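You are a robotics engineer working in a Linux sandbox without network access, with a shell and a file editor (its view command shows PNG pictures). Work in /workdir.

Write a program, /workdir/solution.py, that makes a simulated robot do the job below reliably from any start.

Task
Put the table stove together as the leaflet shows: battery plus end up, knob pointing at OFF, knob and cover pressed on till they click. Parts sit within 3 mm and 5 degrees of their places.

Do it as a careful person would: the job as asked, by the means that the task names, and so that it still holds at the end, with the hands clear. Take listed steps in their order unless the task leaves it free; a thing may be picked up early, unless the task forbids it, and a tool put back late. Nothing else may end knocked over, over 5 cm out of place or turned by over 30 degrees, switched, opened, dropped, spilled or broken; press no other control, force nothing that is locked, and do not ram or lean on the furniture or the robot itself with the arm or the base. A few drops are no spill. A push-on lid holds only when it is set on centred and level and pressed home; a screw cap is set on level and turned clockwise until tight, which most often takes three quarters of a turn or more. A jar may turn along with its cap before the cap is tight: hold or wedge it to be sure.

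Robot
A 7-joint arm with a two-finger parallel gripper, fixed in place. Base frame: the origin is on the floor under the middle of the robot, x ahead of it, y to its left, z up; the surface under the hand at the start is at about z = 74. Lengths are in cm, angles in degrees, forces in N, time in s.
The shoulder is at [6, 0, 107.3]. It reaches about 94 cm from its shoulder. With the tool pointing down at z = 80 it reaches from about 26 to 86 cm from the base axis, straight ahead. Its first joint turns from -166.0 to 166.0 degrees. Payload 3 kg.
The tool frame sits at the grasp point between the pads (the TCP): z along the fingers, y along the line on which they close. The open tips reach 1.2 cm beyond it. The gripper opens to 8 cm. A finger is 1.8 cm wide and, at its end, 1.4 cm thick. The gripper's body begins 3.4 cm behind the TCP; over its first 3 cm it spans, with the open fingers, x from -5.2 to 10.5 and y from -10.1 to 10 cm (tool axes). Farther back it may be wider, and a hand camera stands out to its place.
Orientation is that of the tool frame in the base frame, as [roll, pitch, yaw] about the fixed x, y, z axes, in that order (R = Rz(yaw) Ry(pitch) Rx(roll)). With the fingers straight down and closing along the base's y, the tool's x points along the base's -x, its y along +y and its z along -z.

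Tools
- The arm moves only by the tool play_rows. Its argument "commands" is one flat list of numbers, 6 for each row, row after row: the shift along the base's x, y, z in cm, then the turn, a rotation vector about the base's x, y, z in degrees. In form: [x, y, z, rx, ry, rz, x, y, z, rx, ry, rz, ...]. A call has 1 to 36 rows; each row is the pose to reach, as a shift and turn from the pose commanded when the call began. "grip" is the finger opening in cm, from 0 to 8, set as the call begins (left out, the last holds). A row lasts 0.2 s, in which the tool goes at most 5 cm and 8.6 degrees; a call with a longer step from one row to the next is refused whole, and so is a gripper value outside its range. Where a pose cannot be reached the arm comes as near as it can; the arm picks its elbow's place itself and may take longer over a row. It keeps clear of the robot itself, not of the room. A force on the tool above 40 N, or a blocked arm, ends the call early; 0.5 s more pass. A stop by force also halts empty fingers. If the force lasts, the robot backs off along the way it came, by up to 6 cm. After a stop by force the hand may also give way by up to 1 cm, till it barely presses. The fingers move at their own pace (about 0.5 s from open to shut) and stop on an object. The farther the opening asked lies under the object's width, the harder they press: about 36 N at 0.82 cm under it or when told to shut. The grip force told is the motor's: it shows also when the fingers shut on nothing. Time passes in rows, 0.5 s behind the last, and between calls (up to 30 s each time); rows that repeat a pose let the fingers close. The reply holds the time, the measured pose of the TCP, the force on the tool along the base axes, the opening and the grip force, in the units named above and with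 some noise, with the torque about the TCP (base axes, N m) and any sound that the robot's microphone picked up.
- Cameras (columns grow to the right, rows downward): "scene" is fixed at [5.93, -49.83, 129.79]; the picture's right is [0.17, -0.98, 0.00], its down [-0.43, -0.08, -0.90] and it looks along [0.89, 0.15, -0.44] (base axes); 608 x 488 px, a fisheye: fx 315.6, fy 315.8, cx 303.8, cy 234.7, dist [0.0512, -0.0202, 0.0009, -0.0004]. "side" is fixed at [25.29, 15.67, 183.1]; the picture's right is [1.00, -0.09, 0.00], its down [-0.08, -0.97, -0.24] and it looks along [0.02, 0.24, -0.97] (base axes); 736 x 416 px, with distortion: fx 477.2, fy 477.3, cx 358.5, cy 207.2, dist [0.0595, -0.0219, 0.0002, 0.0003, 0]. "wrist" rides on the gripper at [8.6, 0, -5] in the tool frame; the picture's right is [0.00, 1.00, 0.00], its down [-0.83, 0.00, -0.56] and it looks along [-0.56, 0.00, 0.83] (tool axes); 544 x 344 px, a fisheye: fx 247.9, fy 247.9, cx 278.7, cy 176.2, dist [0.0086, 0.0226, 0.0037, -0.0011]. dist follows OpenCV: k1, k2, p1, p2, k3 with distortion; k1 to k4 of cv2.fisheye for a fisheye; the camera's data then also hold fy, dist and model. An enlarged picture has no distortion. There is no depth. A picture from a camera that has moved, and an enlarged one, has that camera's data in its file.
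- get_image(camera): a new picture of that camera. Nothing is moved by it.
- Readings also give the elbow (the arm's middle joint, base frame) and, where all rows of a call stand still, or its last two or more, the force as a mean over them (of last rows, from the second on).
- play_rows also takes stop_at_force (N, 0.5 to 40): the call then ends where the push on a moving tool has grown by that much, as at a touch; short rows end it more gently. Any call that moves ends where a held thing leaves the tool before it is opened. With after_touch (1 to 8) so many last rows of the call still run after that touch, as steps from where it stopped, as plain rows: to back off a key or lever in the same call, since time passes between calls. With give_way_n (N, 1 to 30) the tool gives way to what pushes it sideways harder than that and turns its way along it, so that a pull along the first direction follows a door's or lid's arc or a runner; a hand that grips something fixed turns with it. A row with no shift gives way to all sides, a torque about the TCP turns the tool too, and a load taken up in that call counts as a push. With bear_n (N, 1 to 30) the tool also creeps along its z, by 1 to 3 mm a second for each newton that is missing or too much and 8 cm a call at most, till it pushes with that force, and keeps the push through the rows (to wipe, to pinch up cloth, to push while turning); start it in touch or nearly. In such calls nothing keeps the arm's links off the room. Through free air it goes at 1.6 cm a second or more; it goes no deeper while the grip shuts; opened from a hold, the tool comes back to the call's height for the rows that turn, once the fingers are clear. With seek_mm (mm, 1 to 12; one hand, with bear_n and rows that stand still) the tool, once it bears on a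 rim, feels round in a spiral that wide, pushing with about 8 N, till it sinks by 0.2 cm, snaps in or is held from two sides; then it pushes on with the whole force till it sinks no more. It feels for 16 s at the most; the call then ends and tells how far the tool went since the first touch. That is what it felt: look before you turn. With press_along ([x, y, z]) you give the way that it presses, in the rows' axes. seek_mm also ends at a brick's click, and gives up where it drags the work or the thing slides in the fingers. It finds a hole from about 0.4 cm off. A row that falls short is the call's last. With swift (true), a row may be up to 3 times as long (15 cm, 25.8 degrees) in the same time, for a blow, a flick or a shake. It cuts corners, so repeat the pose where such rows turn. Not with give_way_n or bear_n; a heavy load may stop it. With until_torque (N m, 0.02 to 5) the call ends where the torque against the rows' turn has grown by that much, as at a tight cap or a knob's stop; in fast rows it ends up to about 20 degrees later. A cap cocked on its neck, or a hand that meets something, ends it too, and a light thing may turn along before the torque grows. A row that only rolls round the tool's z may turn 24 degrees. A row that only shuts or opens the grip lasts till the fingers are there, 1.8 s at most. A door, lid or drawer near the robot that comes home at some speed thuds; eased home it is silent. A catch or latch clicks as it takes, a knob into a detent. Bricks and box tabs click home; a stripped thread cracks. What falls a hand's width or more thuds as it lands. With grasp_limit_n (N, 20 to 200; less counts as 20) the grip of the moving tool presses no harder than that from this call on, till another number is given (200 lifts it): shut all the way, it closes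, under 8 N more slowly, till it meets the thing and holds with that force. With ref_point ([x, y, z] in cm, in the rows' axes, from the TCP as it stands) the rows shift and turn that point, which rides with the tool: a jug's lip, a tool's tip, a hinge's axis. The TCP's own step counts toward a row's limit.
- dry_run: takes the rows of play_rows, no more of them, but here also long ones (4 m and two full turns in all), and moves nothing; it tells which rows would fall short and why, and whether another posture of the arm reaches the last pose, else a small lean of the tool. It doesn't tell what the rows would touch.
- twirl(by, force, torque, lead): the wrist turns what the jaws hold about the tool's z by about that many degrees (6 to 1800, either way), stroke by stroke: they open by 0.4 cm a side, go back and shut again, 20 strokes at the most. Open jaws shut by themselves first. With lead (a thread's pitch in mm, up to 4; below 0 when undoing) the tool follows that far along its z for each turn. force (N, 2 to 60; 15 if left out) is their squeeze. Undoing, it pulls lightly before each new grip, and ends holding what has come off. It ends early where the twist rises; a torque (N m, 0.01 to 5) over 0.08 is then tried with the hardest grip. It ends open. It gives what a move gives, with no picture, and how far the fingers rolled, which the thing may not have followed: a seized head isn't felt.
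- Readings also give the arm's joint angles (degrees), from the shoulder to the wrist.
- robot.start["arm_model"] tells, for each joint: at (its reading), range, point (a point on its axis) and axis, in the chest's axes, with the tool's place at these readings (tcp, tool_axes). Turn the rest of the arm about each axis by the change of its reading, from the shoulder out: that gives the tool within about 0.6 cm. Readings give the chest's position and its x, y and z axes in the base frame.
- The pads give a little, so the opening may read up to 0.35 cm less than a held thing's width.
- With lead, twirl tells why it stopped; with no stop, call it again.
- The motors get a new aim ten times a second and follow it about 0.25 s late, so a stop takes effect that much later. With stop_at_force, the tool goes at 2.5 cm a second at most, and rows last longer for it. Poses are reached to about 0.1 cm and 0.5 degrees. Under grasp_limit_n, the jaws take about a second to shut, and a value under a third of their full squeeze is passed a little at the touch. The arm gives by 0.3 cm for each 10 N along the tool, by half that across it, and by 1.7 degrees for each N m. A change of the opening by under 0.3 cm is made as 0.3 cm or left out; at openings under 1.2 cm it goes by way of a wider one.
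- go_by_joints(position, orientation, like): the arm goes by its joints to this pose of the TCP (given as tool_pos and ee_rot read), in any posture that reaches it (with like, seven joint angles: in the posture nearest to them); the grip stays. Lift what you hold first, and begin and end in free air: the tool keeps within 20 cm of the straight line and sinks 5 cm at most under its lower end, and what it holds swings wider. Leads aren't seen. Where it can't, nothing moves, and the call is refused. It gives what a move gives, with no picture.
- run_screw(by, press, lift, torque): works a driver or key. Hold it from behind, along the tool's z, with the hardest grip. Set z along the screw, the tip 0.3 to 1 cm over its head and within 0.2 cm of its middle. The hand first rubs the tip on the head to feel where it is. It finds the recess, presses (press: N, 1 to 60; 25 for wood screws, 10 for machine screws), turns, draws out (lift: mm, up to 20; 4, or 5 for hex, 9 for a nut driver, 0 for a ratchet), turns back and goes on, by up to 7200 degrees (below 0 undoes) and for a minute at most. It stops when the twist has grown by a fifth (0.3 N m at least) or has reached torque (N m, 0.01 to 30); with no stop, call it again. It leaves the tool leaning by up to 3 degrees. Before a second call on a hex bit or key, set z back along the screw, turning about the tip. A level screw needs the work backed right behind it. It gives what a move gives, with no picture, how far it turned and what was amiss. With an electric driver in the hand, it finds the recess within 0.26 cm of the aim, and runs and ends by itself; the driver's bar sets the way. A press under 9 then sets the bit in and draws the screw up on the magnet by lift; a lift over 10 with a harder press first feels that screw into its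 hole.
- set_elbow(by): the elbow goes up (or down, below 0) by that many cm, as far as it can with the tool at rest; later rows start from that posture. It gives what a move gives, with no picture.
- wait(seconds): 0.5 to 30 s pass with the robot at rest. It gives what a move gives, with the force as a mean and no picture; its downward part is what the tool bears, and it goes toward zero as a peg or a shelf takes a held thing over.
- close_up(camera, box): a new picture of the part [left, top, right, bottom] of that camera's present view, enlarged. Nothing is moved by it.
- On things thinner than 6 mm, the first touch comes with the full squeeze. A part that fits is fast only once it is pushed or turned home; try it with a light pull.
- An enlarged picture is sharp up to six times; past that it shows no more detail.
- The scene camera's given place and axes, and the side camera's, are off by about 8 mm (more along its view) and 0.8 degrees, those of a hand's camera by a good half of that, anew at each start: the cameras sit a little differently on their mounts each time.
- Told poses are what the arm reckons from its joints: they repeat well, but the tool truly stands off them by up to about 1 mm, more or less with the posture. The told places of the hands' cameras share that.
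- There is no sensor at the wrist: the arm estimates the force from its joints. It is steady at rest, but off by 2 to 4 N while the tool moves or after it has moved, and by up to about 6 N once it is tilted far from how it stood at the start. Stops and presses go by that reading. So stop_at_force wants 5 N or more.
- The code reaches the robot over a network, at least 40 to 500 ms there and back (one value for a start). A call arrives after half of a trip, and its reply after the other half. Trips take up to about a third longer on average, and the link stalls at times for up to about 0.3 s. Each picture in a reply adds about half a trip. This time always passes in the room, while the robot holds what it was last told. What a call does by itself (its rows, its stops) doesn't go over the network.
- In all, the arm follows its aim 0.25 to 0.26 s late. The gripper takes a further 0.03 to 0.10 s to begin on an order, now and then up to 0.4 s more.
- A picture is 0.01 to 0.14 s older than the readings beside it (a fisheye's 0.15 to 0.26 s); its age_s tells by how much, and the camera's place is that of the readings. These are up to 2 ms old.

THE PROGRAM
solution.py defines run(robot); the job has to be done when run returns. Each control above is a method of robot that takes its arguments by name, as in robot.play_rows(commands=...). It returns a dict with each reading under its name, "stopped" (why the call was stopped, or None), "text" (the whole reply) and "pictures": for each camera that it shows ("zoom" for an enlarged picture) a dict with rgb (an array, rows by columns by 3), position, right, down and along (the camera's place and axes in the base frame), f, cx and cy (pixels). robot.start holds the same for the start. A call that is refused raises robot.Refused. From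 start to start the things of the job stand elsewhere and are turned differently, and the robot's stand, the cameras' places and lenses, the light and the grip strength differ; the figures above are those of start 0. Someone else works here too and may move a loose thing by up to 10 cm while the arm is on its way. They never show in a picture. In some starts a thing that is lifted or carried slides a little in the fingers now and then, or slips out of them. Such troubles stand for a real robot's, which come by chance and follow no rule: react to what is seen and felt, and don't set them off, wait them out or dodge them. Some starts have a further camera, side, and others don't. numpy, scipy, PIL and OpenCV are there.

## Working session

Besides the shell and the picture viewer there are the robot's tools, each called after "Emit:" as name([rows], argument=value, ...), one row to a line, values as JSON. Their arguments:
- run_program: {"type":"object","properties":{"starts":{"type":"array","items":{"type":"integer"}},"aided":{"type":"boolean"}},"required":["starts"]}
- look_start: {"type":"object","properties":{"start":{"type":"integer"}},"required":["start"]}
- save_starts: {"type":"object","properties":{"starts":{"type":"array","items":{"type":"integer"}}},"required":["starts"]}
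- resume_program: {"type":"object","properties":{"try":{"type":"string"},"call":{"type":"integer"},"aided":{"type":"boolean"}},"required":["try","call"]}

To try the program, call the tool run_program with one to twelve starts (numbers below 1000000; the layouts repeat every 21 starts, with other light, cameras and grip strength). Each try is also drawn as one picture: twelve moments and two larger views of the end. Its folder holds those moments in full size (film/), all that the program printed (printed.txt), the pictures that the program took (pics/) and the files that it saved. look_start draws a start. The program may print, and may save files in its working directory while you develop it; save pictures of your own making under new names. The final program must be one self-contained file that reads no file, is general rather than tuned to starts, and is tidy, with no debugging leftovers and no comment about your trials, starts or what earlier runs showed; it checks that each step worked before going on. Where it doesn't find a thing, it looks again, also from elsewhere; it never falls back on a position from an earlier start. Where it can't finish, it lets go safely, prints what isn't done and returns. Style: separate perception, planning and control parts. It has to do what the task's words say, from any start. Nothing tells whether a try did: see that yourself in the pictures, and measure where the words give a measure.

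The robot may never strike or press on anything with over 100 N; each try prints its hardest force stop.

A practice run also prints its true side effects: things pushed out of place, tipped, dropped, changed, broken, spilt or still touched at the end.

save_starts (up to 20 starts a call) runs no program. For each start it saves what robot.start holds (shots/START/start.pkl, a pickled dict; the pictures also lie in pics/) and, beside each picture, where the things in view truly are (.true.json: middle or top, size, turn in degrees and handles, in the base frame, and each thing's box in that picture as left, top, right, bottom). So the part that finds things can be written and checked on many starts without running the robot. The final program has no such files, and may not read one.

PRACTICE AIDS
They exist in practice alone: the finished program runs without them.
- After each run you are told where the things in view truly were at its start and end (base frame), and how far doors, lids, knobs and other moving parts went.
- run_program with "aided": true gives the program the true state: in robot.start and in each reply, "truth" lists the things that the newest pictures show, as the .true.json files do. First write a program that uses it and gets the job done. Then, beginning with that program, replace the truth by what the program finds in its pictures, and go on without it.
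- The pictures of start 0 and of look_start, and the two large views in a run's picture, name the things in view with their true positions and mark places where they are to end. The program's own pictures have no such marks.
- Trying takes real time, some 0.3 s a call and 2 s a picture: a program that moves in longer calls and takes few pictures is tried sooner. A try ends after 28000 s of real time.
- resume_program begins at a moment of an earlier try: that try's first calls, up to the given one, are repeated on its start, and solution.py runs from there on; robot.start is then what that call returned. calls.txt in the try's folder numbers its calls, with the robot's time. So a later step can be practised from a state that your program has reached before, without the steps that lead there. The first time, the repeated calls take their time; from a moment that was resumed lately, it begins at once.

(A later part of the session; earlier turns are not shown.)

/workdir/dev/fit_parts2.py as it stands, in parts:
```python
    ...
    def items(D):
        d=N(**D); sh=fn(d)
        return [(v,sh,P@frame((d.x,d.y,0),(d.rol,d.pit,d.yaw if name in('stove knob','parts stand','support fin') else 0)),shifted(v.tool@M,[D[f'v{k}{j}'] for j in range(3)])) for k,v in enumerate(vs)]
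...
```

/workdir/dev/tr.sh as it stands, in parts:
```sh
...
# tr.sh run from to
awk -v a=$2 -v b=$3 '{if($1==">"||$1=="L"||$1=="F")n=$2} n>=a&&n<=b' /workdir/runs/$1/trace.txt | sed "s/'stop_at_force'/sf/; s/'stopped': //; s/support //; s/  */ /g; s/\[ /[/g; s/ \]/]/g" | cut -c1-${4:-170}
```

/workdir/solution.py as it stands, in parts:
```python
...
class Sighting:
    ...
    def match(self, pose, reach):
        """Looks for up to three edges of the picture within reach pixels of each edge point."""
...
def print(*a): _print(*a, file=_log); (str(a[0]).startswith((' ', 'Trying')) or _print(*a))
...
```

```bash
cd /workdir/dev; sed -n 380,482p ../runs/047_start78/trace.txt | grep -v "on_seats support fin 0.[0-3]" | cut -c1-330 | sed "s/'stop_at_force'/sf/" | awk '{ if ($1=="F") print; else print substr($0,1,200)}'
```

```text
  G support fin cost 0.0 w 6.6 open 8.0 roll -11 pitch 0 (0.4s)
 > 505 t=1246 n=16  [64.98 15.95 89.75] F [-1.2  0.5  1.2] w 7.99 0.2 
 > 506 t=1248 n=4 {'grip': 8.0} [64.98 15.95 89.74] F [-1.2  0.3  1. ] w 7.99 0.0 
  L 510 look_at support fin 0.81 [ 0.03  0.01 -0.07] [ 0.  -0.1  0.1] err [-0.16  0.13  0.08] yaw 117.0 tilt 5 0.1
 > 511 t=1257 n=20 {sf: 8} [64.9  15.93 81.77] F [-0.8  0.8  0.6] w 7.99 0.0 
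  L 513 look_at support fin 0.72 [-0.01  0.   -0.01] [ 0. -0. -0.] err [-0.16  0.14  0.09] yaw 117.0 tilt 5 0.2
 > 514 t=1261 n=4 {'grip': 0} [64.9  15.93 81.77] F [-0.9  0.8  0.6] w 6.55 35.9 
 > 515 t=1264 n=7  [64.89 15.9  83.6 ] F [-1.   0.  -0.6] w 6.55 35.3 
  L 517 look_in_hand support fin 0.79 [-0.   -0.01  0.  ] [ 0.1 -0.   0. ] err [-0.17  0.11  1.91] yaw 117.0 tilt 5 0.2
  L 517 look_in_hand support fin 0.79 [-0.01 -0.01  0.  ] [ 0.1 -0.   0. ] err [-0.17  0.11  1.91] yaw 117.0 tilt 5 0.2
 > 518 t=1288 n=22 {sf: 10} [27.39 39.86 89.28] F [-0.4  1.1 -0.6] w 6.55 35.3 
  L 521 fit_base stove 0.80 [ 0.07 -0.07 -0.01] [-0.   0.  -0.2] err [ 0.16 -0.1   0.08] yaw -45.0 tilt 0 0.0
  L 523 look_in_hand support fin 0.89 [ 0.01 -0.    0.  ] [0.  0.1 0. ] err [-7.59 -7.5   3.6 ] yaw 91.0 tilt 0 0.3
  L 523 look_in_hand support fin 0.89 [ 0.01 -0.    0.  ] [0.  0.1 0. ] err [-7.59 -7.5   3.6 ] yaw 91.0 tilt 0 0.3
 > 524 t=1296 n=7 {sf: 8} [27.46 39.85 87.71] F [-1.6  1.1  0. ] w 6.55 35.7 
  L 527 fit_base stove 0.79 [-0.03  0.    0.04] [0. 0. 0.] err [ 0.16 -0.07  0.03] yaw -45.0 tilt 0 0.0
  L 529 look_in_hand support fin 0.80 [-0.01 -0.    0.  ] [ 0.  -0.1  0. ] err [-7.53 -7.51  2.03] yaw 91.0 tilt 0 0.3
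  L 529 look_in_hand support fin 0.79 [-0.06  0.01 -0.01] [-0.1 -0.6 -0.2] err [-7.53 -7.49  2.03] yaw 91.0 tilt 0 0.7
 > 530 t=1303 n=5 {sf: 8} [27.46 39.85 87.69] F [-1.5  0.9 -0.1] w 6.55 35.6 
 > 531 t=1308 n=21 {sf: 7} [27.46 39.84 85.74] F [-0.7  0.3  1.7] w 6.55 36.0 {'stopped': 'row 19: FORCE; LINE'}
 > 532 t=1309 n=2  [27.46 39.84 85.74] F [-0.6  0.4  1.1] w 6.55 36.1 
 > 533 t=1311 n=4 {'grip': 7.55} [27.46 39.84 85.74] F [-0.5  0.3  1. ] w 7.56 0.1 
 > 534 t=1314 n=11  [27.41 39.79 93.75] F [-1.7  0.6  0.1] w 7.56 0.0 
 > 535 t=1317 n=9  [25.54 38.97 96.85] F [-1.1  1.2  0.9] w 7.56 0.1 
 > 538 t=1324 n=18  [25.32 40.41 96.83] F [-0.7  0.4  0.8] w 7.56 0.0 
  L 540 fit_base stove 0.73 [ 0.05  0.02 -0.01] [-0.1 -0.   0.1] err [ 0.11 -0.11  0.05] yaw -45.0 tilt 0 0.1
  L 540 on_seats support fin 0.76 [-0.01 -0.02  0.01] [ 0.3 -0.1  0.1] err [-7.55 -7.52  0.03] yaw 91.0 tilt 0 0.1
 > 541 t=1332 n=19  [ 33.3   40.25 101.04] F [-0.9  0.5  0. ] w 7.56 0.0 
 > 546 t=1342 n=22  [ 33.28  44.84 101.03] F [-0.3  0.  -0.1] w 7.56 0.1 
  L 548 fit_base stove 0.82 [ 0.01  0.05 -0.02] [ 0.  0. -0.] err [ 0.07 -0.09  0.07] yaw -45.0 tilt 0 0.0
  L 548 look_over support fin 0.83 [ 0.01  0.   -0.03] [ 0.3 -0.1  0. ] err [ 0.04 -0.14  0.05] yaw -1.0 tilt 0 0.1
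  L 548 look_over support fin 0.76 [-0.01 -0.    0.07] [ 0.2  0.3 -0.1] err [ 0.07 -0.06  0.05] yaw 91.0 tilt 0 0.2
  L 548 look_over support fin 0.74 [-0.   -0.   -0.01] [-0.1 -0.   0.1] err [-7.58 -7.52  0.06] yaw 91.0 tilt 0 0.1
  G support fin cost 0.4 w 6.6 open 8.0 roll -9 pitch 13 (0.4s)
 > 549 t=1351 n=22  [69.56 16.78 89.64] F [-0.6 -0.1  0.1] w 7.56 0.0 
 > 550 t=1352 n=3  [69.62 16.72 89.65] F [-0.1  0.4  0.9] w 7.56 0.0 
 > 551 t=1354 n=4 {'grip': 8.0} [69.62 16.72 89.64] F [0.  0.4 1. ] w 7.99 0.0 
  L 555 look_at support fin 0.83 [ 0.04 -0.05 -0.04] [ 0.1 -0.1  0.2] err [ 0.02 -0.2   0.04] yaw 114.0 tilt 11 10.2
 > 556 t=1363 n=20 {sf: 8} [69.54 16.75 81.7 ] F [-0.5  1.   0. ] w 7.99 0.1 
  L 558 look_at support fin 0.84 [-0.01  0.04 -0.01] [ 0.  -0.   0.3] err [-0.01 -0.16  0.05] yaw 114.0 tilt 11 10.2
 > 559 t=1367 n=4 {'grip': 0} [69.6  17.   82.11] F [-2.   3.6  7.2] w 6.62 35.7 
 > 560 t=1370 n=7  [69.49 16.72 83.5 ] F [ 0.  -0.3 -1.5] w 6.62 36.2 
  L 562 look_in_hand support fin 0.14 [-0.02  0.01  0.  ] [-0.1 -0.2  0.1] err [ 0.04 -0.79  1.39] yaw 114.0 tilt 11 3.0
  L 562 look_in_hand support fin 0.88 [-0.05  0.75 -0.34] [-5.9  2.3  1.7] err [-0.01 -0.42  1.49] yaw 114.0 tilt 11 5.6
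 > 563 t=1374 n=22 {sf: 10} [67.25 17.71 85.05] F [ 0.8  0.1 -0.9] w 1.3 0.1 {'stopped': 'row 3: the held thing left the tool; the commanded pose is now the measured one'}
Trying again: the arm did not get through (stopped in row 3: the held thing left the tool; the commanded pose is now the measured one).
 > 564 t=1377 n=7  [67.21 17.72 89.03] F [-0.3 -0.6  0.1] w 0.0 24.6 
 > 565 t=1379 n=5  [67.21 17.72 89.03] F [-0.3 -0.6  0.3] w 0.0 25.1 
 > 566 t=1381 n=4 {'grip': 8} [67.21 17.72 89.03] F [-0.1 -0.5  0.4] w 7.99 0.0 
 > 567 t=1384 n=11  [70.96 18.55 92.66] F [-1.8  0.7  1.2] w 7.99 0.1 
 > 572 t=1394 n=22  [69.85 17.18 92.69] F [-0.6  0.1 -0.5] w 7.99 0.0 
 > 573 t=1396 n=6  [69.68 16.99 92.82] F [-0.3  0.5 -0.3] w 7.99 0.0 
  L 575 fit_base parts stand 0.02 [-0.01 -0.01 -0.02] [-0.1 -0.   0.2] err [-3.3   5.98  0.04] yaw 24.0 tilt 0 0.0
 > 576 t=1404 n=22  [62.57 18.67 92.88] F [ 0.2 -1.  -0.2] w 7.99 0.1 
 > 577 t=1407 n=6  [61.55 18.97 95.2 ] F [-1.3  0.7 -0.8] w 7.99 0.0 
 > 580 t=1414 n=18  [64.04 24.33 95.28] F [-0.4 -0.6 -0.4] w 7.99 0.0 
  L 582 fit_base parts stand 0.02 [ 0.03 -0.07  0.  ] [-0.  -0.   0.2] err [-3.33  5.91  0.03] yaw 24.0 tilt 0 0.0
  F 582 support fin 27s 0.55 [65.5 11.7 75.3] 90; 0.48 [65.5 11.7 75.1] 89; 0.47 [65.5 11.7 75.3] 90; 0.46 [65.5 11.7 75.3] 90; {'name': 'support fin', 'centre': [65.1, 15.8, 78.7], 'size': [6.6, 0.5, 7.4], 'yaw': 117.0, 'tilt': 5, 'foot_top_z': [74.7, 82.6]}
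 > 583 t=1450 n=19  [63.29 12.72 88.34] F [-0.7  1.1  0.8] w 7.99 0.0 
 > 586 t=1456 n=18  [64.22 13.84 88.32] F [-0.5 -0.6  0.8] w 7.99 0.0 
  L 590 fit_base parts stand 0.04 [-0.07  0.91 -0.02] [ 0.  0. -0.] err [-3.45  6.89  0.04] yaw 24.0 tilt 0 0.0
  F 590 support fin 10s 0.55 [65.5 11.7 75.3] 90; 0.49 [65.5 11.7 75.3] 90; 0.49 [65.5 11.7 75.3] 90; 0.49 [65.5 11.7 75.3] 90; {'name': 'support fin', 'centre': [65.1, 15.8, 78.7], 'size': [6.6, 0.5, 7.4], 'yaw': 117.0, 'tilt': 5, 'foot_top_z': [74.7, 82.6]}
 > 591 t=1477 n=22  [64.44 12.34 88.27] F [-1.1 -0.5  0.3] w 7.99 0.1 
 > 592 t=1480 n=13  [64.58 11.7  88.32] F [-1.1  0.   0.5] w 7.99 0.1 
 > 599 t=1492 n=22  [60.44 14.94 87.18] F [-1.1 -1.   0.1] w 7.99 0.1 
 > 600 t=1494 n=7  [59.64 15.58 87.16] F [ 0.2 -0.6  0.6] w 7.99 0.0 
  L 602 fit_base parts stand 0.05 [ 0.01 -0.35  0.03] [-0.6  0.   3.4] err [-2.99  6.1   0.01] yaw 24.0 tilt 0 0.0
  F 602 support fin 18s 0.54 [65.5 11.7 75.3] 90; 0.48 [65.5 11.7 75.3] 90; 0.48 [65.5 11.7 75.3] 90; 0.48 [65.5 11.7 75.3] 90; {'name': 'support fin', 'centre': [65.1, 15.8, 78.7], 'size': [6.6, 0.5, 7.4], 'yaw': 117.0, 'tilt': 5, 'foot_top_z': [74.7, 82.6]}
  G support fin cost 4.1 w 6.6 open 8.0 roll 6 pitch 15 (25.0s)
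 > 603 t=1530 n=11  [63.05 11.48 84.72] F [0.2 0.2 0.2] w 7.99 0.1 
 > 604 t=1531 n=4 {'grip': 8.0} [63.05 11.47 84.72] F [0.1 0.2 0.3] w 7.99 0.0 
  L 608 look_at support fin 0.95 [-0.   -0.06 -0.04] [ 0.1 -0.   0.1] err [ 0.43 -4.16 -3.38] yaw 117.0 tilt 5 90.0
 > 609 t=1540 n=20 {sf: 8} [63.04 11.51 77.48] F [ 0.  -0.9  0.9] w 7.99 0.1 {'stopped': 'row 17: FORCE; LINE'}
Trying again: the arm did not get through (stopped in row 17: the force on the tool changed by as much as was asked; the commanded pose now lies on the row's line, as far along as the tool got).
 > 610 t=1542 n=7  [63.06 11.42 81.5 ] F [ 0.4 -0.7  0.1] w 7.99 0.1 
 > 611 t=1546 n=13  [64.26 13.35 95.14] F [-1.4 -0.2  0. ] w 7.99 0.1 
 > 614 t=1553 n=19  [68.92  9.51 95.13] F [-0.5  0.5  0.6] w 7.99 0.1 
  L 618 fit_base parts stand 0.03 [ 0.54 -0.81  0.1 ] [ 0.7 -0.  -4.2] err [-3.67  5.07  0.03] yaw 24.0 tilt 0 0.0
  F 618 support fin 25s 0.64 [65.7 11.7 75.6] 87; 0.46 [65.6 11.7 75.3] 90; 0.45 [65.6 11.7 75.3] 90; 0.44 [65.5 11.7 75.7] 98; {'name': 'support fin', 'centre': [65.1, 15.8, 78.7], 'size': [6.6, 0.5, 7.4], 'yaw': 117.0, 'tilt': 5, 'foot_top_z': [74.7, 82.6]}
 > 619 t=1588 n=22  [63.47 13.1  88.59] F [-0.9 -1.4 -0.4] w 7.99 0.1 
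 > 620 t=1590 n=1  [63.47 13.1  88.58] F [-1.  -1.5 -0.5] w 7.99 0.1 
 > 623 t=1596 n=18  [63.97 11.66 88.56] F [-0.8  0.  -0.3] w 7.99 0.1 
  L 625 fit_base parts stand 0.06 [-0.34  0.94 -0.08] [-0.3  0.   1.5] err [-2.85  6.86  0.04] yaw 24.0 tilt 0 0.0
  F 625 support fin 9s 0.56 [65.6 11.7 75.3] 90; 0.52 [65.6 11.7 75.3] 90; 0.52 [65.6 11.7 75.3] 90; 0.52 [65.6 11.7 75.3] 90; {'name': 'support fin', 'centre': [65.1, 15.8, 78.7], 'size': [6.6, 0.5, 7.4], 'yaw': 117.0, 'tilt': 5, 'foot_top_z': [74.7, 82.6]}
  G support fin cost 2.7 w 2.4 open 4.2 roll 8 pitch 20 (22.5s)
 > 626 t=1633 n=16  [65.1  13.66 84.68] F [ 0.6 -0.5 -0.7] w 7.99 0.1 
 > 627 t=1635 n=4 {'grip': 4.2} [65.1  13.67 84.68] F [ 0.6 -0.5 -0.8] w 4.2 0.0 
  L 631 look_at support fin 0.97 [ 0.01 -0.04 -0.04] [ 0. -0.  0.] err [ 0.44 -4.14 -3.39] yaw 117.0 tilt 5 90.0
 > 632 t=1643 n=20 {sf: 8} [65.04 13.64 77.93] F [-0.6 -0.6  0.5] w 4.2 0.1 {'stopped': 'row 17: FORCE; LINE'}
Trying again: the arm did not get through (stopped in row 17: the force on the tool changed by as much as was asked; the commanded pose now lies on the row's line, as far along as the tool got).
 > 633 t=1646 n=7  [65.05 13.64 81.95] F [-0.5 -0.4 -0.9] w 4.2 0.1 
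 > 634 t=1648 n=5  [65.05 13.64 81.94] F [-0.4 -0.3 -0.9] w 4.2 0.0 
 > 635 t=1650 n=4 {'grip': 8} [65.05 13.64 81.94] F [-0.7 -0.3 -1. ] w 7.99 0.1 
```

```bash
cd /workdir/dev; ls ../runs/047_start81; n=$(grep -n "^ > 345 " ../runs/047_start81/trace.txt | cut -d: -f1); sed -n "$((n-5)),$((n+135))p" ../runs/047_start81/trace.txt | grep -v "on_seats support fin -\?0.[01]" | cut -c1-330 | sed "s/'stop_at_force'/sf/;s/'name': 'support fin', //;s/'size': .6.6, 0.5, 7.4., //" | awk '{ if ($1=="F") print; else if ($1!=">" || /grip|sf|stopped/) print substr($0,1,170)}'; tail -2 ../runs/047_start81/trace.txt | cut -c1-200
```

```text
looks.pkl
ov
pics
printed.txt
solution.py
states.pkl
trace.txt
  L 2495 fit_base stove 0.72 [-0.   -0.01  0.03] [-0. -0.  0.] err [ 0.04  0.02 -0.03] yaw 134.0 tilt 0 0.1
  F 2495 support fin 8s 0.19 [23.9 41.4 82.2] 4; 0.13 [23.8 38.1 82.4] 72; 0.12 [23.8 38.  82.2] 137; 0.10 [26.5 39.7 82.3] 90; {'name': 'support fin', 'centre': [23.5, 42.6, 82.7], 'size': [6.6, 0.5,sed: invalid option -- '5'
Usage: sed [OPTION]... {script-only-if-no-other-script} [input-file]...

  -n, --quiet, --silent
                 suppress automatic printing of pattern space
      --debug
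                 annotate program execution
  -e script, --expression=script
                 add the script to the commands to be executed
  -f script-file, --file=script-file
                 add the contents of script-file to the commands to be executed
  --follow-symlinks
                 follow symlinks when processing in place
  -i[SUFFIX], --in-place[=SUFFIX]
                 edit files in place (makes backup if SUFFIX supplied)
  -l N, --line-length=N
                 specify the desired line-wrap length for the 'l' command
  --posix
                 disable all GNU extensions.
  -E, -r, --regexp-extended
                 use extended regular expressions in the script
                 (for portability use POSIX -E).
  -s, --separate
                 consider files as separate rather than as a single,
                 continuous long stream.
      --sandbox
                 operate in sandbox mode (disable e/r/w commands).
  -u, --unbuffered
                 load minimal amounts of data from the input files and flush
                 the output buffers more often
  -z, --null-data
                 separate lines by NUL characters
      --help     display this help and exit
      --version  output version information and exit

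If no -e, --expression, -f, or --file option is given, then the first
non-option argument is taken as the sed script to interpret.  All
remaining arguments are names of input files; if no input files are
specified, then the standard input is read.

GNU sed home page: <https://www.gnu.org/software/sed/>.
General help using GNU software: <https://www.gnu.org/gethelp/>.
```

```bash
cd /workdir/dev; n=$(grep -n "^ > 356 " ../runs/047_start81/trace.txt | cut -d: -f1); sed -n "$((n-8)),$((n+150))p" ../runs/047_start81/trace.txt | grep -v "on_seats support fin -\?0.[01]" | sed "s/'stop_at_force'/sf/;s/'name': 'support fin', //;s/'size': .6.6, 0.5, 7.4., //" | awk '{ if ($1=="F") print substr($0,1,260); else if ($1!=">" || /grip|sf|stopped/) print substr($0,1,150)}'
```

```text
 > 344 t=623 n=4 {'grip': 8.0} [57.83 29.52 89.73] F [2.2 1.1 1.8] w 7.99 0.1 
  L 348 look_at support fin 0.93 [0.05 0.06 0.06] [-0.  -0.1  0.2] err [ 0.05 -0.03 -0.06] yaw 46.0 tilt 0 0.2
 > 349 t=631 n=20 {sf: 8} [57.83 29.42 81.69] F [ 1.8 -1.   0.2] w 7.99 0.1 
  L 351 look_at support fin 0.95 [ 0.02  0.03 -0.05] [ 0.  -0.  -0.1] err [ 0.05 -0.07 -0.01] yaw 46.0 tilt 0 0.2
 > 352 t=634 n=4 {'grip': 0} [57.83 29.42 81.69] F [ 1.8 -1.   0.3] w 6.55 39.6 
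  L 355 look_in_hand support fin 0.87 [-0.   -0.01  0.  ] [ 0.1 -0.   0. ] err [ 0.05 -0.07 -0.06] yaw 46.0 tilt 0 0.2
  L 355 look_in_hand support fin 0.88 [-0.01 -0.02  0.01] [0.1 0.1 0.1] err [ 0.04 -0.06 -0.08] yaw 46.0 tilt 0 0.1
 > 356 t=645 n=16 {sf: 10} [45.14 38.1  87.14] F [ 0.9 -0.9  0.4] w 0.22 0.1 {'stopped': 'row 9: the held thing left the tool; the commanded pose is n
Trying again: the arm did not get through (stopped in row 9: the held thing left the tool; the commanded pose is now the measured one).
 > 359 t=651 n=4 {'grip': 8} [45.11 38.13 91.12] F [ 1.3 -0.9 -0.6] w 7.99 0.1 
  L 365 fit_base stove 0.79 [ 0.01 -0.02 -0.03] [ 0. -0. -0.] err [ 0.04  0.01 -0.02] yaw 134.0 tilt 0 0.1
  L 365 fit_base parts stand 0.79 [-0.02 -0.07  0.05] [-0.  -0.   0.1] err [ 0.13 -0.04 -0.06] yaw -44.0 tilt 0 0.0
  L 365 check_knocks support fin 0.75 [-0.    0.    0.02] [ 0.  -0.1  0.2] err [ 0.04 -0.08 -0.05] yaw -91.0 tilt 0 0.6
  F 365 support fin 19s 0.80 [42.2 34.2 75.3] 61; 0.80 [42.2 34.2 75.3] 61; 0.80 [42.2 34.2 75.3] 61; 0.48 [42.4 34.  75.3] 58; {'centre': [42.1, 34.3, 75.2], 'yaw': 76.0, 'tilt': 60, 'foot_top_z': [70.8, 79.6]}
  F 374 support fin 6s 0.82 [42.2 34.2 75.3] 60; 0.82 [42.2 34.2 75.3] 60; 0.82 [42.2 34.2 75.3] 60; 0.26 [42.7 34.4 77.3] 90; {'centre': [42.1, 34.3, 75.2], 'yaw': 76.0, 'tilt': 60, 'foot_top_z': [70.8, 79.6]}
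  T grasp 40.2s
  L 381 look_at support fin 0.92 [0.01 0.01 0.09] [ 0.1 -0.1  0. ] err [ 0.12 -0.1  -0.03] yaw 76.0 tilt 60 60.4
 > 382 t=737 n=4 {'grip': 0} [40.41 34.97 89.07] F [ 1.  -1.2  0.8] w 0.0 30.3 
 > 383 t=742 n=21 {sf: 8} [40.45 34.99 80.98] F [ 2.   0.  -0.8] w 0.0 31.4 
 > 384 t=745 n=16 {sf: 5} [40.44 35.01 80.49] F [3.  0.1 1.3] w 0.0 30.6 {'stopped': 'row 11: FORCE; LINE'}
 > 385 t=748 n=13 {sf: 20} [38.45 31.51 80.32] F [ 0.6  0.4 -0.3] w 0.0 31.5 
Trying again: the support fin had to be drawn into the open.
 > 389 t=757 n=4 {'grip': 8} [38.4  31.53 92.26] F [ 2.   0.3 -0.4] w 7.99 0.1 
  L 396 fit_base stove 0.78 [ 0.01  0.   -0.02] [ 0. -0. -0.] err [ 0.03  0.01 -0.  ] yaw 134.0 tilt 0 0.1
  L 396 fit_base parts stand 0.79 [0.04 0.01 0.  ] [-0.  0.  0.] err [ 0.   -0.06 -0.05] yaw -44.0 tilt 0 0.0
  L 396 check_knocks support fin 0.68 [ 0.01  0.   -0.04] [-0.2  0.   0. ] err [ 0.05 -0.09  0.01] yaw -91.0 tilt 0 0.4
  L 396 on_seats support fin 0.23 [0.04 0.01 0.02] [0.3 0.3 0.3] err [6.73 8.03 0.84] yaw -91.0 tilt 0 15.3
  F 396 support fin 17s 0.92 [43.3 32.5 74.3] 90; 0.86 [43.4 32.4 74.3] 90; 0.86 [43.4 32.5 74.3] 90; 0.86 [43.4 32.4 74.3] 90; {'centre': [43.3, 32.5, 74.2], 'yaw': 121.0, 'tilt': 90, 'foot_top_z': [74.0, 74.5]}
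  F 403 support fin 5s 0.92 [43.3 32.4 74.2] 90; 0.85 [43.3 32.5 74.3] 90; 0.85 [43.3 32.4 74.3] 90; 0.85 [43.3 32.4 74.3] 90; {'centre': [43.3, 32.5, 74.2], 'yaw': 121.0, 'tilt': 90, 'foot_top_z': [74.0, 74.5]}
  T grasp 32.0s
  L 408 look_at support fin 0.97 [ 0.02 -0.04 -0.  ] [ 0. -0.  0.] err [ 0.07 -0.04  0.04] yaw 121.0 tilt 90 90.0
 > 409 t=841 n=4 {'grip': 0} [41.94 33.36 89.26] F [ 1.1 -0.5  0.2] w 0.0 30.2 
 > 410 t=846 n=22 {sf: 8} [41.91 33.39 78.58] F [ 0.8  0.2 -1. ] w 0.0 30.3 
 > 411 t=848 n=8 {sf: 8} [41.9  33.41 76.26] F [ 1.5 -0.2 -1. ] w 0.0 30.7 
 > 412 t=850 n=16 {sf: 5} [41.89 33.39 75.84] F [ 2.1  0.1 -1. ] w 0.0 30.3 {'stopped': 'row 10: FORCE; LINE'}
 > 413 t=853 n=11 {sf: 20} [40.5  30.85 75.8 ] F [2.2 2.1 3.6] w 0.0 30.1 
Trying again: the support fin had to be drawn into the open.
 > 417 t=862 n=4 {'grip': 8} [40.39 30.77 89.25] F [ 1.4 -0.5  0.5] w 7.99 0.0 
  L 423 fit_base stove 0.76 [ 0.01  0.03 -0.  ] [ 0. -0. -0.] err [0.   0.02 0.  ] yaw 134.0 tilt 0 0.1
  L 423 fit_base parts stand 0.78 [ 0.    0.02 -0.  ] [ 0.   0.  -0.1] err [-0.01 -0.05 -0.05] yaw -44.0 tilt 0 0.0
  L 423 check_knocks support fin 0.71 [0.   0.   0.01] [-0.  -0.1  0. ] err [ 0.02 -0.08  0.02] yaw -91.0 tilt 0 0.5
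  F 423 support fin 18s 0.93 [41.9 30.4 74.3] 90; 0.86 [41.9 30.4 74.3] 90; 0.86 [41.9 30.4 74.3] 90; 0.86 [41.9 30.4 74.3] 90; {'centre': [41.9, 30.4, 74.2], 'yaw': 128.0, 'tilt': 90, 'foot_top_z': [74.0, 74.5]}
  F 429 support fin 6s 0.94 [41.9 30.3 74.3] 90; 0.87 [41.9 30.3 74.3] 90; 0.87 [41.9 30.3 74.3] 90; 0.87 [41.9 30.3 74.3] 90; {'centre': [41.9, 30.4, 74.2], 'yaw': 128.0, 'tilt': 90, 'foot_top_z': [74.0, 74.5]}
  G support fin cost 6.6 w 1.05 open 2.9 roll 90 pitch -15 (8.1s)
 > 432 t=931 n=4 {'grip': 2.85} [40.63 26.88 89.28] F [ 0.9  0.6 -0.2] w 2.84 0.0 
  L 436 look_at support fin 0.95 [-0.02  0.01  0.03] [ 0. -0. -0.] err [ 0.04 -0.08  0.02] yaw 128.0 tilt 90 90.0
 > 437 t=939 n=22 {sf: 8} [40.62 26.91 78.69] F [ 0.8 -1.  -0.4] w 2.84 0.1 
 > 438 t=942 n=9 {sf: 8} [40.62 26.91 75.77] F [ 2.  -0.3 -0.2] w 2.84 0.0 
  L 440 look_at support fin 0.94 [ 0.03 -0.02 -0.  ] [ 0. -0.  0.] err [ 0.01 -0.07  0.04] yaw 128.0 tilt 90 90.0
 > 441 t=946 n=12 {sf: 5} [40.62 26.88 75.41] F [ 2.2 -0.6  0.7] w 2.84 0.0 {'stopped': 'row 11: FORCE; LINE'}
 > 443 t=949 n=4 {'grip': 0} [40.62 26.88 75.4 ] F [ 2.  -0.5 -0.3] w 0.0 28.4 
 > 444 t=950 n=4 {'grip': 2.85} [40.63 26.88 75.41] F [ 1.9 -0.5 -0.2] w 2.81 0.0 
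Trying again: the fingers missed the support fin.
 > 447 t=956 n=4 {'grip': 8} [40.59 26.89 89.25] F [ 1.5 -1.4 -0.6] w 7.96 0.1 
  L 455 fit_base stove 0.81 [-0.03 -0.01 -0.02] [-0.   0.   0.1] err [0.03 0.04 0.01] yaw 134.0 tilt 0 0.1
  L 455 fit_base parts stand 0.80 [-0.01 -0.02 -0.01] [-0.   0.   0.1] err [ 0.01 -0.06 -0.04] yaw -44.0 tilt 0 0.1
  L 455 check_knocks support fin 0.73 [ 0.01  0.   -0.04] [-0.2 -0.   0.1] err [ 0.05 -0.07  0.07] yaw -91.0 tilt 0 0.4
  F 455 support fin 16s 0.91 [40.3 34.  74.3] 90; 0.65 [35.9 30.3 74.3] 90; 0.65 [36.1 29.9 74.3] 90; 0.60 [35.8 30.5 74.2] 90; {'centre': [40.3, 34.0, 74.2], 'yaw': 134.0, 'tilt': 90, 'foot_top_z': [74.0, 74.5]}
  F 464 support fin 4s 0.94 [40.3 33.9 74.2] 90; 0.53 [40.3 33.9 74.3] 90; 0.53 [40.3 33.9 74.3] 90; 0.53 [40.3 33.9 74.3] 90; {'centre': [40.3, 34.0, 74.2], 'yaw': 134.0, 'tilt': 90, 'foot_top_z': [74.0, 74.5]}
  G support fin cost 6.6 w 1.05 open 2.9 roll -92 pitch 15 (7.7s)
 > 466 t=1019 n=4 {'grip': 2.85} [39.36 30.41 89.33] F [1.4 0.  0.2] w 2.81 0.1 
  L 470 look_at support fin 0.94 [ 0.02 -0.01  0.05] [ 0.1 -0.   0.2] err [ 0.03 -0.08 -0.01] yaw 134.0 tilt 90 90.1
 > 471 t=1027 n=22 {sf: 8} [39.35 30.39 78.59] F [ 1.7 -1.4  1.7] w 2.81 0.1 
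 > 472 t=1030 n=9 {sf: 8} [39.37 30.38 75.72] F [ 1.1 -1.1  0.2] w 2.81 0.0 
  L 474 look_at support fin 0.76 [-0.08 -0.01 -0.  ] [ 0.1 -0.1  0.2] err [-0.03 -0.01  0.01] yaw 134.0 tilt 90 90.1
 > 475 t=1034 n=12 {sf: 5} [39.4  30.4  75.38] F [ 1.4 -1.7  0.8] w 2.81 0.4 {'stopped': 'row 9: FORCE; LINE'}
 > 477 t=1036 n=4 {'grip': 0} [39.4  30.4  75.38] F [ 1.  -2.   0.2] w 0.94 40.1 
 > 478 t=1037 n=7  [39.39 30.44 76.8 ] F [ 1.3 -1.8  0.7] w 0.0 31.3 {'stopped': 'row 4: the held thing left the tool; the commanded pose is now the m
Trying again: the support fin slipped out of the fingers.
 > 481 t=1043 n=4 {'grip': 8} [39.37 30.43 89.33] F [ 1.2 -1.8 -0.4] w 7.99 0.1 
  L 487 fit_base stove 0.80 [0.03 0.01 0.04] [-0. -0.  0.] err [-0.    0.02 -0.02] yaw 134.0 tilt 0 0.1
  L 487 fit_base parts stand 0.80 [-0.02 -0.01  0.05] [ 0.  0. -0.] err [ 0.02 -0.06 -0.1 ] yaw -44.0 tilt 0 0.1
  L 487 check_knocks support fin 0.76 [-0.01  0.    0.03] [ 0.1 -0.1  0. ] err [ 0.1  -0.09 -0.  ] yaw -91.0 tilt 0 0.5
  F 487 support fin 55s 0.32 [29.8 31.3 82.7] 0; 0.28 [43.2 37.5 75.9] 56; 0.25 [29.8 31.2 82.5] 2; 0.25 [41.  34.7 75.3] 57; {'centre': [30.9, 35.1, 82.7], 'yaw': -91.0, 'tilt': 0, 'foot_top_z': [79.0, 86.4]}
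  L 496 fit_base stove 0.76 [-0.02 -0.02 -0.  ] [0. 0. 0.] err [ 0.02  0.03 -0.02] yaw 134.0 tilt 0 0.1
  F 496 support fin 9s 0.13 [32.2 33.2 83. ] 95; 0.12 [33.2 33.2 83.2] 72; 0.11 [34.  32.9 84.4] 154; 0.10 [32.7 32.9 82.6] 30; {'centre': [30.9, 35.1, 82.7], 'yaw': -91.0, 'tilt': 0, 'foot_top_z': [79.0, 86.4]}
  F 503 support fin 8s 0.16 [43.3 35.9 78.4] 153; 0.15 [43.8 36.5 78.3] 152; 0.10 [44.  36.8 78.1] 89; 0.10 [42.6 35.2 78.5] 154; {'centre': [38.0, 36.8, 74.2], 'yaw': 132.0, 'tilt': 90, 'foot_top_z': [74.0, 74.5]}
  F 509 support fin 7s 0.16 [40.5 34.5 77.3] 90; 0.14 [42.6 34.7 79.2] 128; 0.13 [42.6 36.5 77.3] 90; 0.13 [42.  36.  77.3] 90; {'centre': [38.0, 36.8, 74.2], 'yaw': 132.0, 'tilt': 90, 'foot_top_z': [74.0, 74.5]}
  L 515 fit_base stove 0.84 [-0.    0.   -0.02] [-0.   0.   0.1] err [0.02 0.04 0.  ] yaw 134.0 tilt 0 0.1
  F 515 support fin 10s 0.14 [33.3 34.3 82.6] 175; 0.14 [33.5 34.4 83.1] 162; 0.13 [33.5 34.1 82.8] 164; 0.13 [32.7 35.3 78.7] 29; {'centre': [30.9, 35.1, 82.7], 'yaw': -91.0, 'tilt': 0, 'foot_top_z': [79.0, 86.4]}
  L 523 fit_base stove 0.79 [-0.05 -0.03  0.02] [ 0. -0. -0.] err [ 0.03 -0.02 -0.03] yaw 134.0 tilt 0 0.1
  L 523 fit_base parts stand 0.78 [-0.05 -0.02 -0.04] [ 0.  0. -0.] err [ 0.04 -0.11 -0.06] yaw -44.0 tilt 0 0.1
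  L 523 check_knocks support fin 0.78 [-0.   -0.    0.03] [ 0.  -0.3  0.1] err [ 0.12 -0.12 -0.04] yaw -91.0 tilt 0 0.6
  F 523 support fin 53s 0.26 [31.  35.  82.7] 0; 0.24 [31.  35.  82.7] 0; 0.21 [36.9 28.6 77.9] 109; 0.18 [44.1 34.9 78.6] 88; {'centre': [30.9, 35.1, 82.7], 'yaw': -91.0, 'tilt': 0, 'foot_top_z': [79.0, 86.4]}
  L 529 fit_base stove 0.79 [-0.03  0.01 -0.05] [ 0.  -0.   0.1] err [0.05 0.02 0.01] yaw 134.0 tilt 0 0.1
  F 529 support fin 10s 0.27 [31.  35.  82.7] 0; 0.27 [31.  35.  82.7] 0; 0.27 [31.  35.  82.7] 0; 0.17 [30.8 35.3 82.7] 3; {'centre': [30.9, 35.1, 82.7], 'yaw': -91.0, 'tilt': 0, 'foot_top_z': [79.0, 86.4]}
```

```bash
cd /workdir/runs; for r in $(ls | cut -d_ -f1 | sort -u); do f=$(ls -d ${r}_* | head -1); echo -n "$r:$(grep -c 'slants' $f/solution.py 2>/dev/null) "; done; echo; python3 - <<'E'
import glob,re
for f in sorted(glob.glob('/workdir/runs/0[2-4]*/trace.txt')):
    L=open(f).read().split('\n')
    for i,l in enumerate(L):
        m=re.match(r'  G support fin cost ([\d.]+) w ([\d.]+) open [\d.]+ roll (-?\d+) pitch (-?\d+)',l)
        if not m: continue
        tilt=None;w=None;out=[];lk=None
        for k in L[i+1:i+22]:
            if k.startswith('  G'): break
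            a=re.search(r'look_at support fin (-?[\d.]+).*?(?:tilt (\d+) ([\d.]+))?$',k)
            if a: tilt=(a[2],a[3]); lk=a[1]
            a=re.search(r"\{'grip': 0\}.* w ([\d.]+)",k)
            if a and w is None: w=a[1]
            a=re.search(r'look_in_hand support fin (-?[\d.]+) \[.*?\] (\[.*?\])',k)
            if a and len(out)<2: out.append(a[1]+(a[2] if out else ''))
            if k.startswith('Trying'): out.append(k[14:70]); break
        if tilt and tilt[0] and int(tilt[0])>2 and not ('047_start81' in f and i>700): print(f[14:25],'w',m[2],'p',m[4],'like',lk,'tilt',*tilt,'got',w,*out)
E
```

```text
003: 004:0 005:0 006:0 007:0 008:0 009:0 010:0 011:0 012:0 013:0 014:0 015:0 016:0 017:0 018:0 019:0 020:0 021:0 022:0 023:0 024:0 025:0 026:0 027:0 028:2 029:2 030:2 031:2 032: 033:2 034:2 035:2 036:2 037:2 038:2 039:2 040:2 041:0 042:0 043:2 044:2 045:2 046:2 047:2 
023_start6/ w 6.6 p -45 like 0.57 tilt 90 82.4 got 6.5 0.77 0.75[-0.2  1.9 -0.5]
023_start6/ w 0.5 p -4 like 0.74 tilt 6 4.3 got 0.49 0.76 0.84[0.  6.8 0.1]
023_start7/ w 0.5 p -21 like 0.49 tilt 3 4.7 got 0.51 0.72 0.74[ 0.  -0.7 -0.1]
023_start8/ w 1.4 p -15 like 0.92 tilt 91 91.7 got 1.46 0.76
023_start8/ w 6.6 p -50 like 0.82 tilt 90 90.0 got 6.52 0.83 0.73[-0.3 -0.6 -0.6]
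024_start15 w 0.5 p -9 like 0.47 tilt 13 136.2 got 0.0 the fingers missed the support fin.
029_start15 w 6.6 p -0 like 0.90 tilt 13 12.4 got 6.56 0.77 0.85[0.3 0.1 0.4]
031_start12 w 2.4 p -25 like 0.93 tilt 90 90.0 got 2.32 0.90
031_start12 w 6.6 p -40 like 0.97 tilt 90 90.0 got None the arm did not get through (stopped in row 11: the arm 
031_start12 w 6.6 p -40 like 0.96 tilt 90 90.0 got None the arm did not get through (stopped in row 11: the arm 
031_start12 w 6.6 p -40 like 0.97 tilt 90 90.0 got None the arm did not get through (stopped in row 12: the arm 
031_start12 w 6.6 p -40 like 0.96 tilt 90 90.0 got None the arm did not get through (stopped in row 10: the arm 
031_start12 w 6.6 p -40 like 0.97 tilt 90 90.0 got None the arm did not get through (stopped in row 10: the arm 
031_start12 w 6.6 p -40 like 0.96 tilt 90 90.0 got None the arm did not get through (stopped in row 16: the arm 
031_start12 w 6.6 p -40 like 0.97 tilt 90 90.0 got None the arm did not get through (stopped in row 16: the arm 
031_start12 w 6.6 p -40 like 0.96 tilt 90 90.0 got 6.48 0.86 0.86[ 0.1 -0.2  0.2]
031_start13 w 1.4 p 20 like 0.60 tilt 90 90.0 got 1.19 0.70
031_start13 w 2.4 p -40 like 0.91 tilt 90 90.0 got 2.32 0.86 0.83[-0.2  0.4 -0.1]
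031_start13 w 6.6 p 5 like 0.84 tilt 4 4.6 got 6.58 0.70 0.86[-0.4  1.3 -0.7]
031_start13 w 2.4 p -20 like 0.56 tilt 93 98.3 got 2.32 0.85
031_start13 w 2.4 p 25 like 0.96 tilt 90 90.0 got 2.29 0.79 0.67[-0.7 -2.  -0.5] the support fin did not find its seat.
031_start13 w 7.4 p -10 like 0.78 tilt 90 90.6 got 7.34 0.82
031_start13 w 6.6 p 15 like 0.89 tilt 90 90.0 got 6.5 0.93 0.72[0.1 0.6 0.1]
031_start2/ w 7.4 p -25 like 0.59 tilt 90 90.4 got 7.33 0.75
031_start2/ w 2.4 p 5 like 0.55 tilt 90 90.0 got 2.31 0.75
031_start2/ w 2.4 p 25 like 0.64 tilt 90 90.0 got 2.29 0.65 0.63[-0.3 -0.6 -0.4]
031_start2/ w 6.6 p 4 like 0.30 tilt 4 5.1 got 0.0 the fingers missed the support fin.
031_start2/ w 6.6 p -20 like 0.64 tilt 6 5.3 got 6.6 0.76 0.74[-0.   0.3 -0.2]
031_start2/ w 7.4 p -5 like 0.41 tilt 106 90.0 got 5.62 the fingers missed the support fin.
031_start2/ w 2.4 p -10 like 0.69 tilt 108 108.6 got 2.37 0.83
031_start20 w 1.05 p -10 like 0.74 tilt 90 90.1 got 0.92 0.78
031_start20 w 0.5 p -55 like 0.85 tilt 90 90.3 got 0.45 0.85 the support fin slipped out of the fingers.
031_start20 w 2.4 p -30 like 0.95 tilt 90 90.0 got 0.0 the fingers missed the support fin.
033_start20 w 7.4 p -20 like 0.90 tilt 90 90.0 got 7.33 0.71 0.85[ 0.   1.4 -0.2]
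033_start20 w 2.4 p 25 like 0.60 tilt 90 90.0 got 2.31 0.45 0.76[ 0.1 -0.1 -0.3]
033_start20 w 6.6 p -3 like 0.84 tilt 4 3.2 got 6.57 0.72 0.73[ 0.5 -0.3 -0. ]
034_start61 w 6.6 p 0 like 0.94 tilt 10 10.0 got 6.62 0.11 0.86[ 5.4  0.5 -0.3]
036_start51 w 0.5 p 10 like 0.98 tilt 57 57.0 got 0.46 0.73 0.83[0.1 0.9 0.4]
037_start55 w 2.4 p 10 like 0.85 tilt 90 90.0 got 2.33 0.59 0.73[-0.2  0.2  1. ]
037_start55 w 2.4 p 25 like 0.93 tilt 90 90.0 got 2.31 0.76 0.78[ 0.3 -0.1  0.3]
037_start55 w 6.6 p -3 like 0.80 tilt 7 6.3 got 6.66 0.10 0.67[ 5.  -0.1  0.3]
037_start55 w 6.6 p -0 like 0.45 tilt 9 0.2 got None the arm did not get through (stopped in row 18: the forc
037_start55 w 6.6 p -0 like 0.91 tilt 10 9.4 got 6.62 0.05 0.82[5.3 0.3 0.2] the arm did not get through (stopped in row 2: the held 
037_start55 w 6.6 p -0 like 0.92 tilt 10 9.3 got 6.79 0.06 0.59[ 7.6  9.4 -4.3] the support fin has shifted in the fingers.
037_start55 w 6.6 p 1 like 0.89 tilt 9 8.7 got 6.73 0.07 0.65[ 7.5  5.7 -2.6]
038_start52 w 6.6 p -60 like 0.88 tilt 106 105.7 got 6.5 0.89 0.89[-0.8  1.   0.3]
038_start52 w 2.4 p 30 like 0.52 tilt 102 102.4 got 2.32 0.48 0.56[ 0.3 -0.9  1. ]
038_start52 w 0.5 p 40 like 0.92 tilt 180 179.8 got 0.49 0.79 0.81[-0.4  2.3 -0.2]
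038_start52 w 0.5 p -20 like 0.92 tilt 57 57.0 got 0.46 0.85 0.86[0.  0.3 0.6] the support fin slipped out of the fingers.
038_start52 w 0.5 p -15 like 0.93 tilt 57 57.0 got 0.46 0.72 0.80[ 0.4 -4.4  0.3]
038_start52 w 0.5 p -20 like 0.90 tilt 57 57.0 got 0.46 0.82 0.85[-0.1 -0.5  0.2]
045_start66 w 6.6 p 0 like 0.22 tilt 26 15.8 got None the support fin is not where it was.
045_start66 w 6.6 p -19 like 0.40 tilt 26 17.1 got 6.48 0.27 0.84[-2.2  1.8 -6.3]
046_start72 w 6.6 p 0 like 0.88 tilt 6 5.6 got 6.61 0.17 0.82[-3.6  0.7  0.1]
046_start72 w 6.6 p 0 like 0.87 tilt 6 5.5 got 6.66 0.15 0.77[-5.1  4.   0.5]
047_start77 w 6.6 p -0 like 0.97 tilt 10 9.9 got 6.68 0.15 0.75[ 7.4  3.8 -2.3]
047_start77 w 6.6 p 2 like 0.89 tilt 10 10.0 got 6.72 0.09 0.55[-7.2  5.2  2.3]
047_start77 w 6.6 p -0 like 0.44 tilt 10 0.1 got 0.0 the fingers missed the support fin.
047_start77 w 6.6 p -6 like 0.81 tilt 13 12.6 got 6.54 0.84 0.86[-0.   0.4 -0. ]
047_start78 w 6.6 p 0 like 0.94 tilt 10 10.0 got 6.77 -0.01 0.66[ 7.9  8.5 -4.9] the support fin has shifted in the fingers.
047_start78 w 6.6 p -0 like 0.40 tilt 10 0.0 got 0.0 the fingers missed the support fin.
047_start78 w 6.6 p -6 like 0.85 tilt 12 11.3 got 6.74 0.07 0.58[-7.4  6.   3.4]
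047_start78 w 6.6 p 0 like 0.43 tilt 10 0.1 got 0.5 the fingers missed the support fin.
047_start78 w 6.6 p -11 like 0.25 tilt 11 22.3 got None the support fin is not where it was.
047_start78 w 6.6 p 0 like 0.72 tilt 5 0.2 got 6.55 0.79 0.79[ 0.1 -0.   0. ]
047_start78 w 6.6 p 13 like 0.84 tilt 11 10.2 got 6.62 0.14 0.88[-5.9  2.3  1.7] the arm did not get through (stopped in row 3: the held 
047_start78 w 6.6 p 15 like 0.95 tilt 5 90.0 got None the arm did not get through (stopped in row 17: the forc
047_start78 w 2.4 p 20 like 0.97 tilt 5 90.0 got None the arm did not get through (stopped in row 17: the forc
047_start78 w 6.6 p 20 like 0.95 tilt 5 90.1 got None the arm did not get through (stopped in row 18: the forc
047_start78 w 2.4 p 20 like 0.97 tilt 5 90.1 got None the arm did not get through (stopped in row 17: the forc
047_start81 w 1.05 p -15 like 0.94 tilt 90 90.0 got 0.0 the fingers missed the support fin.
047_start81 w 1.05 p 15 like 0.76 tilt 90 90.1 got 0.94 the support fin slipped out of the fingers.
```

```bash
cd /workdir/dev; cat src/30*.py | sed -n 95,168p; cd ../runs; cat 03[4-9]_*/trace.txt 04*/trace.txt | grep -E "L [0-9]+ look_at " | python3 -c "
import sys,re,collections,numpy as np
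D=collections.defaultdict(list)
for l in sys.stdin:
    m=re.search(r'L \d+ (\w+) ([a-z ]+) (-?\d\.\d+) \[(.*?)\] \[(.*?)\] err \[(.*?)\].* tilt (\d+) ([\d.]+)',l)
    if m: D[m[2],np.linalg.norm(np.array(m[6].split(),float))<.25 and abs(int(m[7])-float(m[8]))<4].append(float(m[3]))
for k,v in sorted(D.items()): v=np.sort(v); print(k,len(v),v[:8] if k[1] else v[::-1][:14],np.median(v))
"
```

```text
class Sighting:
    """The edges of a thing that one view should show, and their matches in the picture."""

    def __init__(self, view, thing, screens):
        step = min(5 / view.scale(thing.middle), thing.shape.reach / 12)
        points, tangents = thing.shape.edges(apply(inverse(thing.pose), view.eye), step)
        seen = view.sees(apply(thing.pose, points), screens)
        self.view, self.points, self.tangents = view, points[seen], tangents[seen]
        self.share = seen.sum() / max(len(seen), 1)
        self.dark_inside = isinstance(thing.shape.solids[0], Cutout)

    def outline(self, pose):
        """Pixels and unit normals of the edge points."""
        points = apply(pose, self.points)
        return self.view.pixels(points), self.view.normals(points, self.tangents @ pose[:3, :3].T)

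    def match(self, pose, reach):
        """Looks for up to three edges of the picture within reach pixels of each edge point."""
        pixels, self.normals = self.outline(pose)
        steps = np.arange(-reach - 1, reach + 2)
        nx, ny = self.normals.T[:, :, None, None]
        line = pixels[:, None] + self.normals[:, None] * steps[:, None]
        beside = self.normals[:, None, ::-1] * (1.5, -1.5)
        band = np.stack([line - beside, line, line + beside])
        across, down, faint = (sample(image, band).mean(0) for image in self.view.slopes)
        rise = across * nx + down * ny
        size = norm(np.minimum(rise, 0) if self.dark_inside else rise, axis=2)
        square = size > 2 * norm(across * ny - down * nx, axis=2)
        strength = (size / np.maximum(faint, 1e-3) * square * self.view.within(line))[:, 1:-1]
        before, here, after = size[:, :-2], size[:, 1:-1], size[:, 2:]
        strength = strength * (here >= before) * (here > after) * (strength > 1)
        offsets = steps[1:-1] + 0.5 * (after - before) / np.maximum(2 * here - before - after, 1e-6)
        best = np.argsort(-strength, axis=1)[:, :3]
        strength = np.take_along_axis(strength, best, 1)
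        self.trust = strength / (strength + 2) * np.minimum(1, 5 * strength / (strength[:, :1] + 1e-6)) ** 2
        offsets = np.take_along_axis(offsets, best, 1) * (strength > 0)
        self.targets = (pixels * self.normals).sum(1, keepdims=True) + offsets

    def places(self, pose):
        """Where the edge points lie along their normals."""
        return (self.view.flatten(apply(self.view.from_base @ pose, self.points)) * self.normals).sum(1)

    def pulls(self, pose, slack):
        """For each edge point the way to its likely match, in pixels, and a weight."""
        gaps = self.targets - self.places(pose)[:, None]
        odds = self.trust * np.exp(-0.5 * (gaps / slack) ** 2)
        total = odds.sum(1)
        return (odds * gaps).sum(1) / (total + 1e-9), total / (total + 0.25)


def adjust(sightings, poses_of, spread, reaches=(8, 3)):
    """Finds the small numbers, each known to about its spread, that lay the shapes on their edges.

    poses_of(numbers) gives the pose of each sighting's shape. Returns the numbers.
    """
    spread = np.asarray(spread, float)
    numbers = np.zeros(len(spread))
    for reach in reaches:
        poses = poses_of(numbers)
        for sighting, pose in zip(sightings, poses):
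            sighting.match(pose, reach)
        trials = [poses] + [poses_of(numbers + change) for change in np.diag(spread) * 1e-3]
        places = np.array([np.concatenate([s.places(p) for s, p in zip(sightings, t)]) for t in trials])
        effect = (places[1:] - places[0]) * 1e3
        for slack in np.geomspace(reach / 2, reach / 5, 6):
            pulls = [s.pulls(p, slack) for s, p in zip(sightings, poses_of(numbers))]
            gaps, weights = (np.concatenate(part) for part in zip(*pulls))
            weighted = effect * weights / (4 * slack) ** 2
            step = np.linalg.solve(weighted @ effect.T + np.eye(len(spread)), weighted @ gaps - numbers / spread)
            numbers = numbers + step * spread
    return numbers


('battery', np.False_) 4 [0.78 0.16 0.06 0.04] 0.11
('battery', True) 99 [0.5  0.64 0.64 0.66 0.69 0.69 0.69 0.7 ] 0.77
('battery cover', np.False_) 5 [0.58 0.43 0.32 0.11 0.06] 0.32
('battery cover', True) 97 [0.53 0.55 0.55 0.66 0.67 0.67 0.68 0.68] 0.79
('burner head', np.False_) 1 [0.04] 0.04
('burner head', True) 89 [0.45 0.68 0.69 0.71 0.72 0.73 0.73 0.73] 0.81
('centre cap', np.False_) 2 [0.86 0.69] 0.7749999999999999
('centre cap', True) 90 [0.4  0.6  0.63 0.63 0.63 0.65 0.65 0.65] 0.81
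('drip pan', np.False_) 5 [0.85 0.84 0.19 0.09 0.08] 0.19
('drip pan', True) 91 [0.47 0.67 0.76 0.77 0.78 0.79 0.79 0.79] 0.86
('flame probe', True) 94 [0.64 0.64 0.66 0.67 0.69 0.69 0.69 0.71] 0.82
('flame ring', np.False_) 1 [0.05] 0.05
('flame ring', True) 103 [0.55 0.58 0.67 0.68 0.7  0.74 0.75 0.76] 0.83
('igniter', np.False_) 3 [0.64 0.63 0.53] 0.63
('igniter', True) 83 [0.49 0.49 0.49 0.52 0.54 0.54 0.54 0.55] 0.67
('knob', np.False_) 1 [0.76] 0.76
('knob', True) 89 [0.69 0.73 0.73 0.74 0.74 0.75 0.77 0.77] 0.84
('support fin', np.False_) 37 [0.97 0.97 0.95 0.95 0.92 0.91 0.91 0.87 0.85 0.83 0.83 0.82 0.81 0.81] 0.73
('support fin', True) 379 [0.51 0.52 0.53 0.54 0.56 0.62 0.62 0.62] 0.88
```

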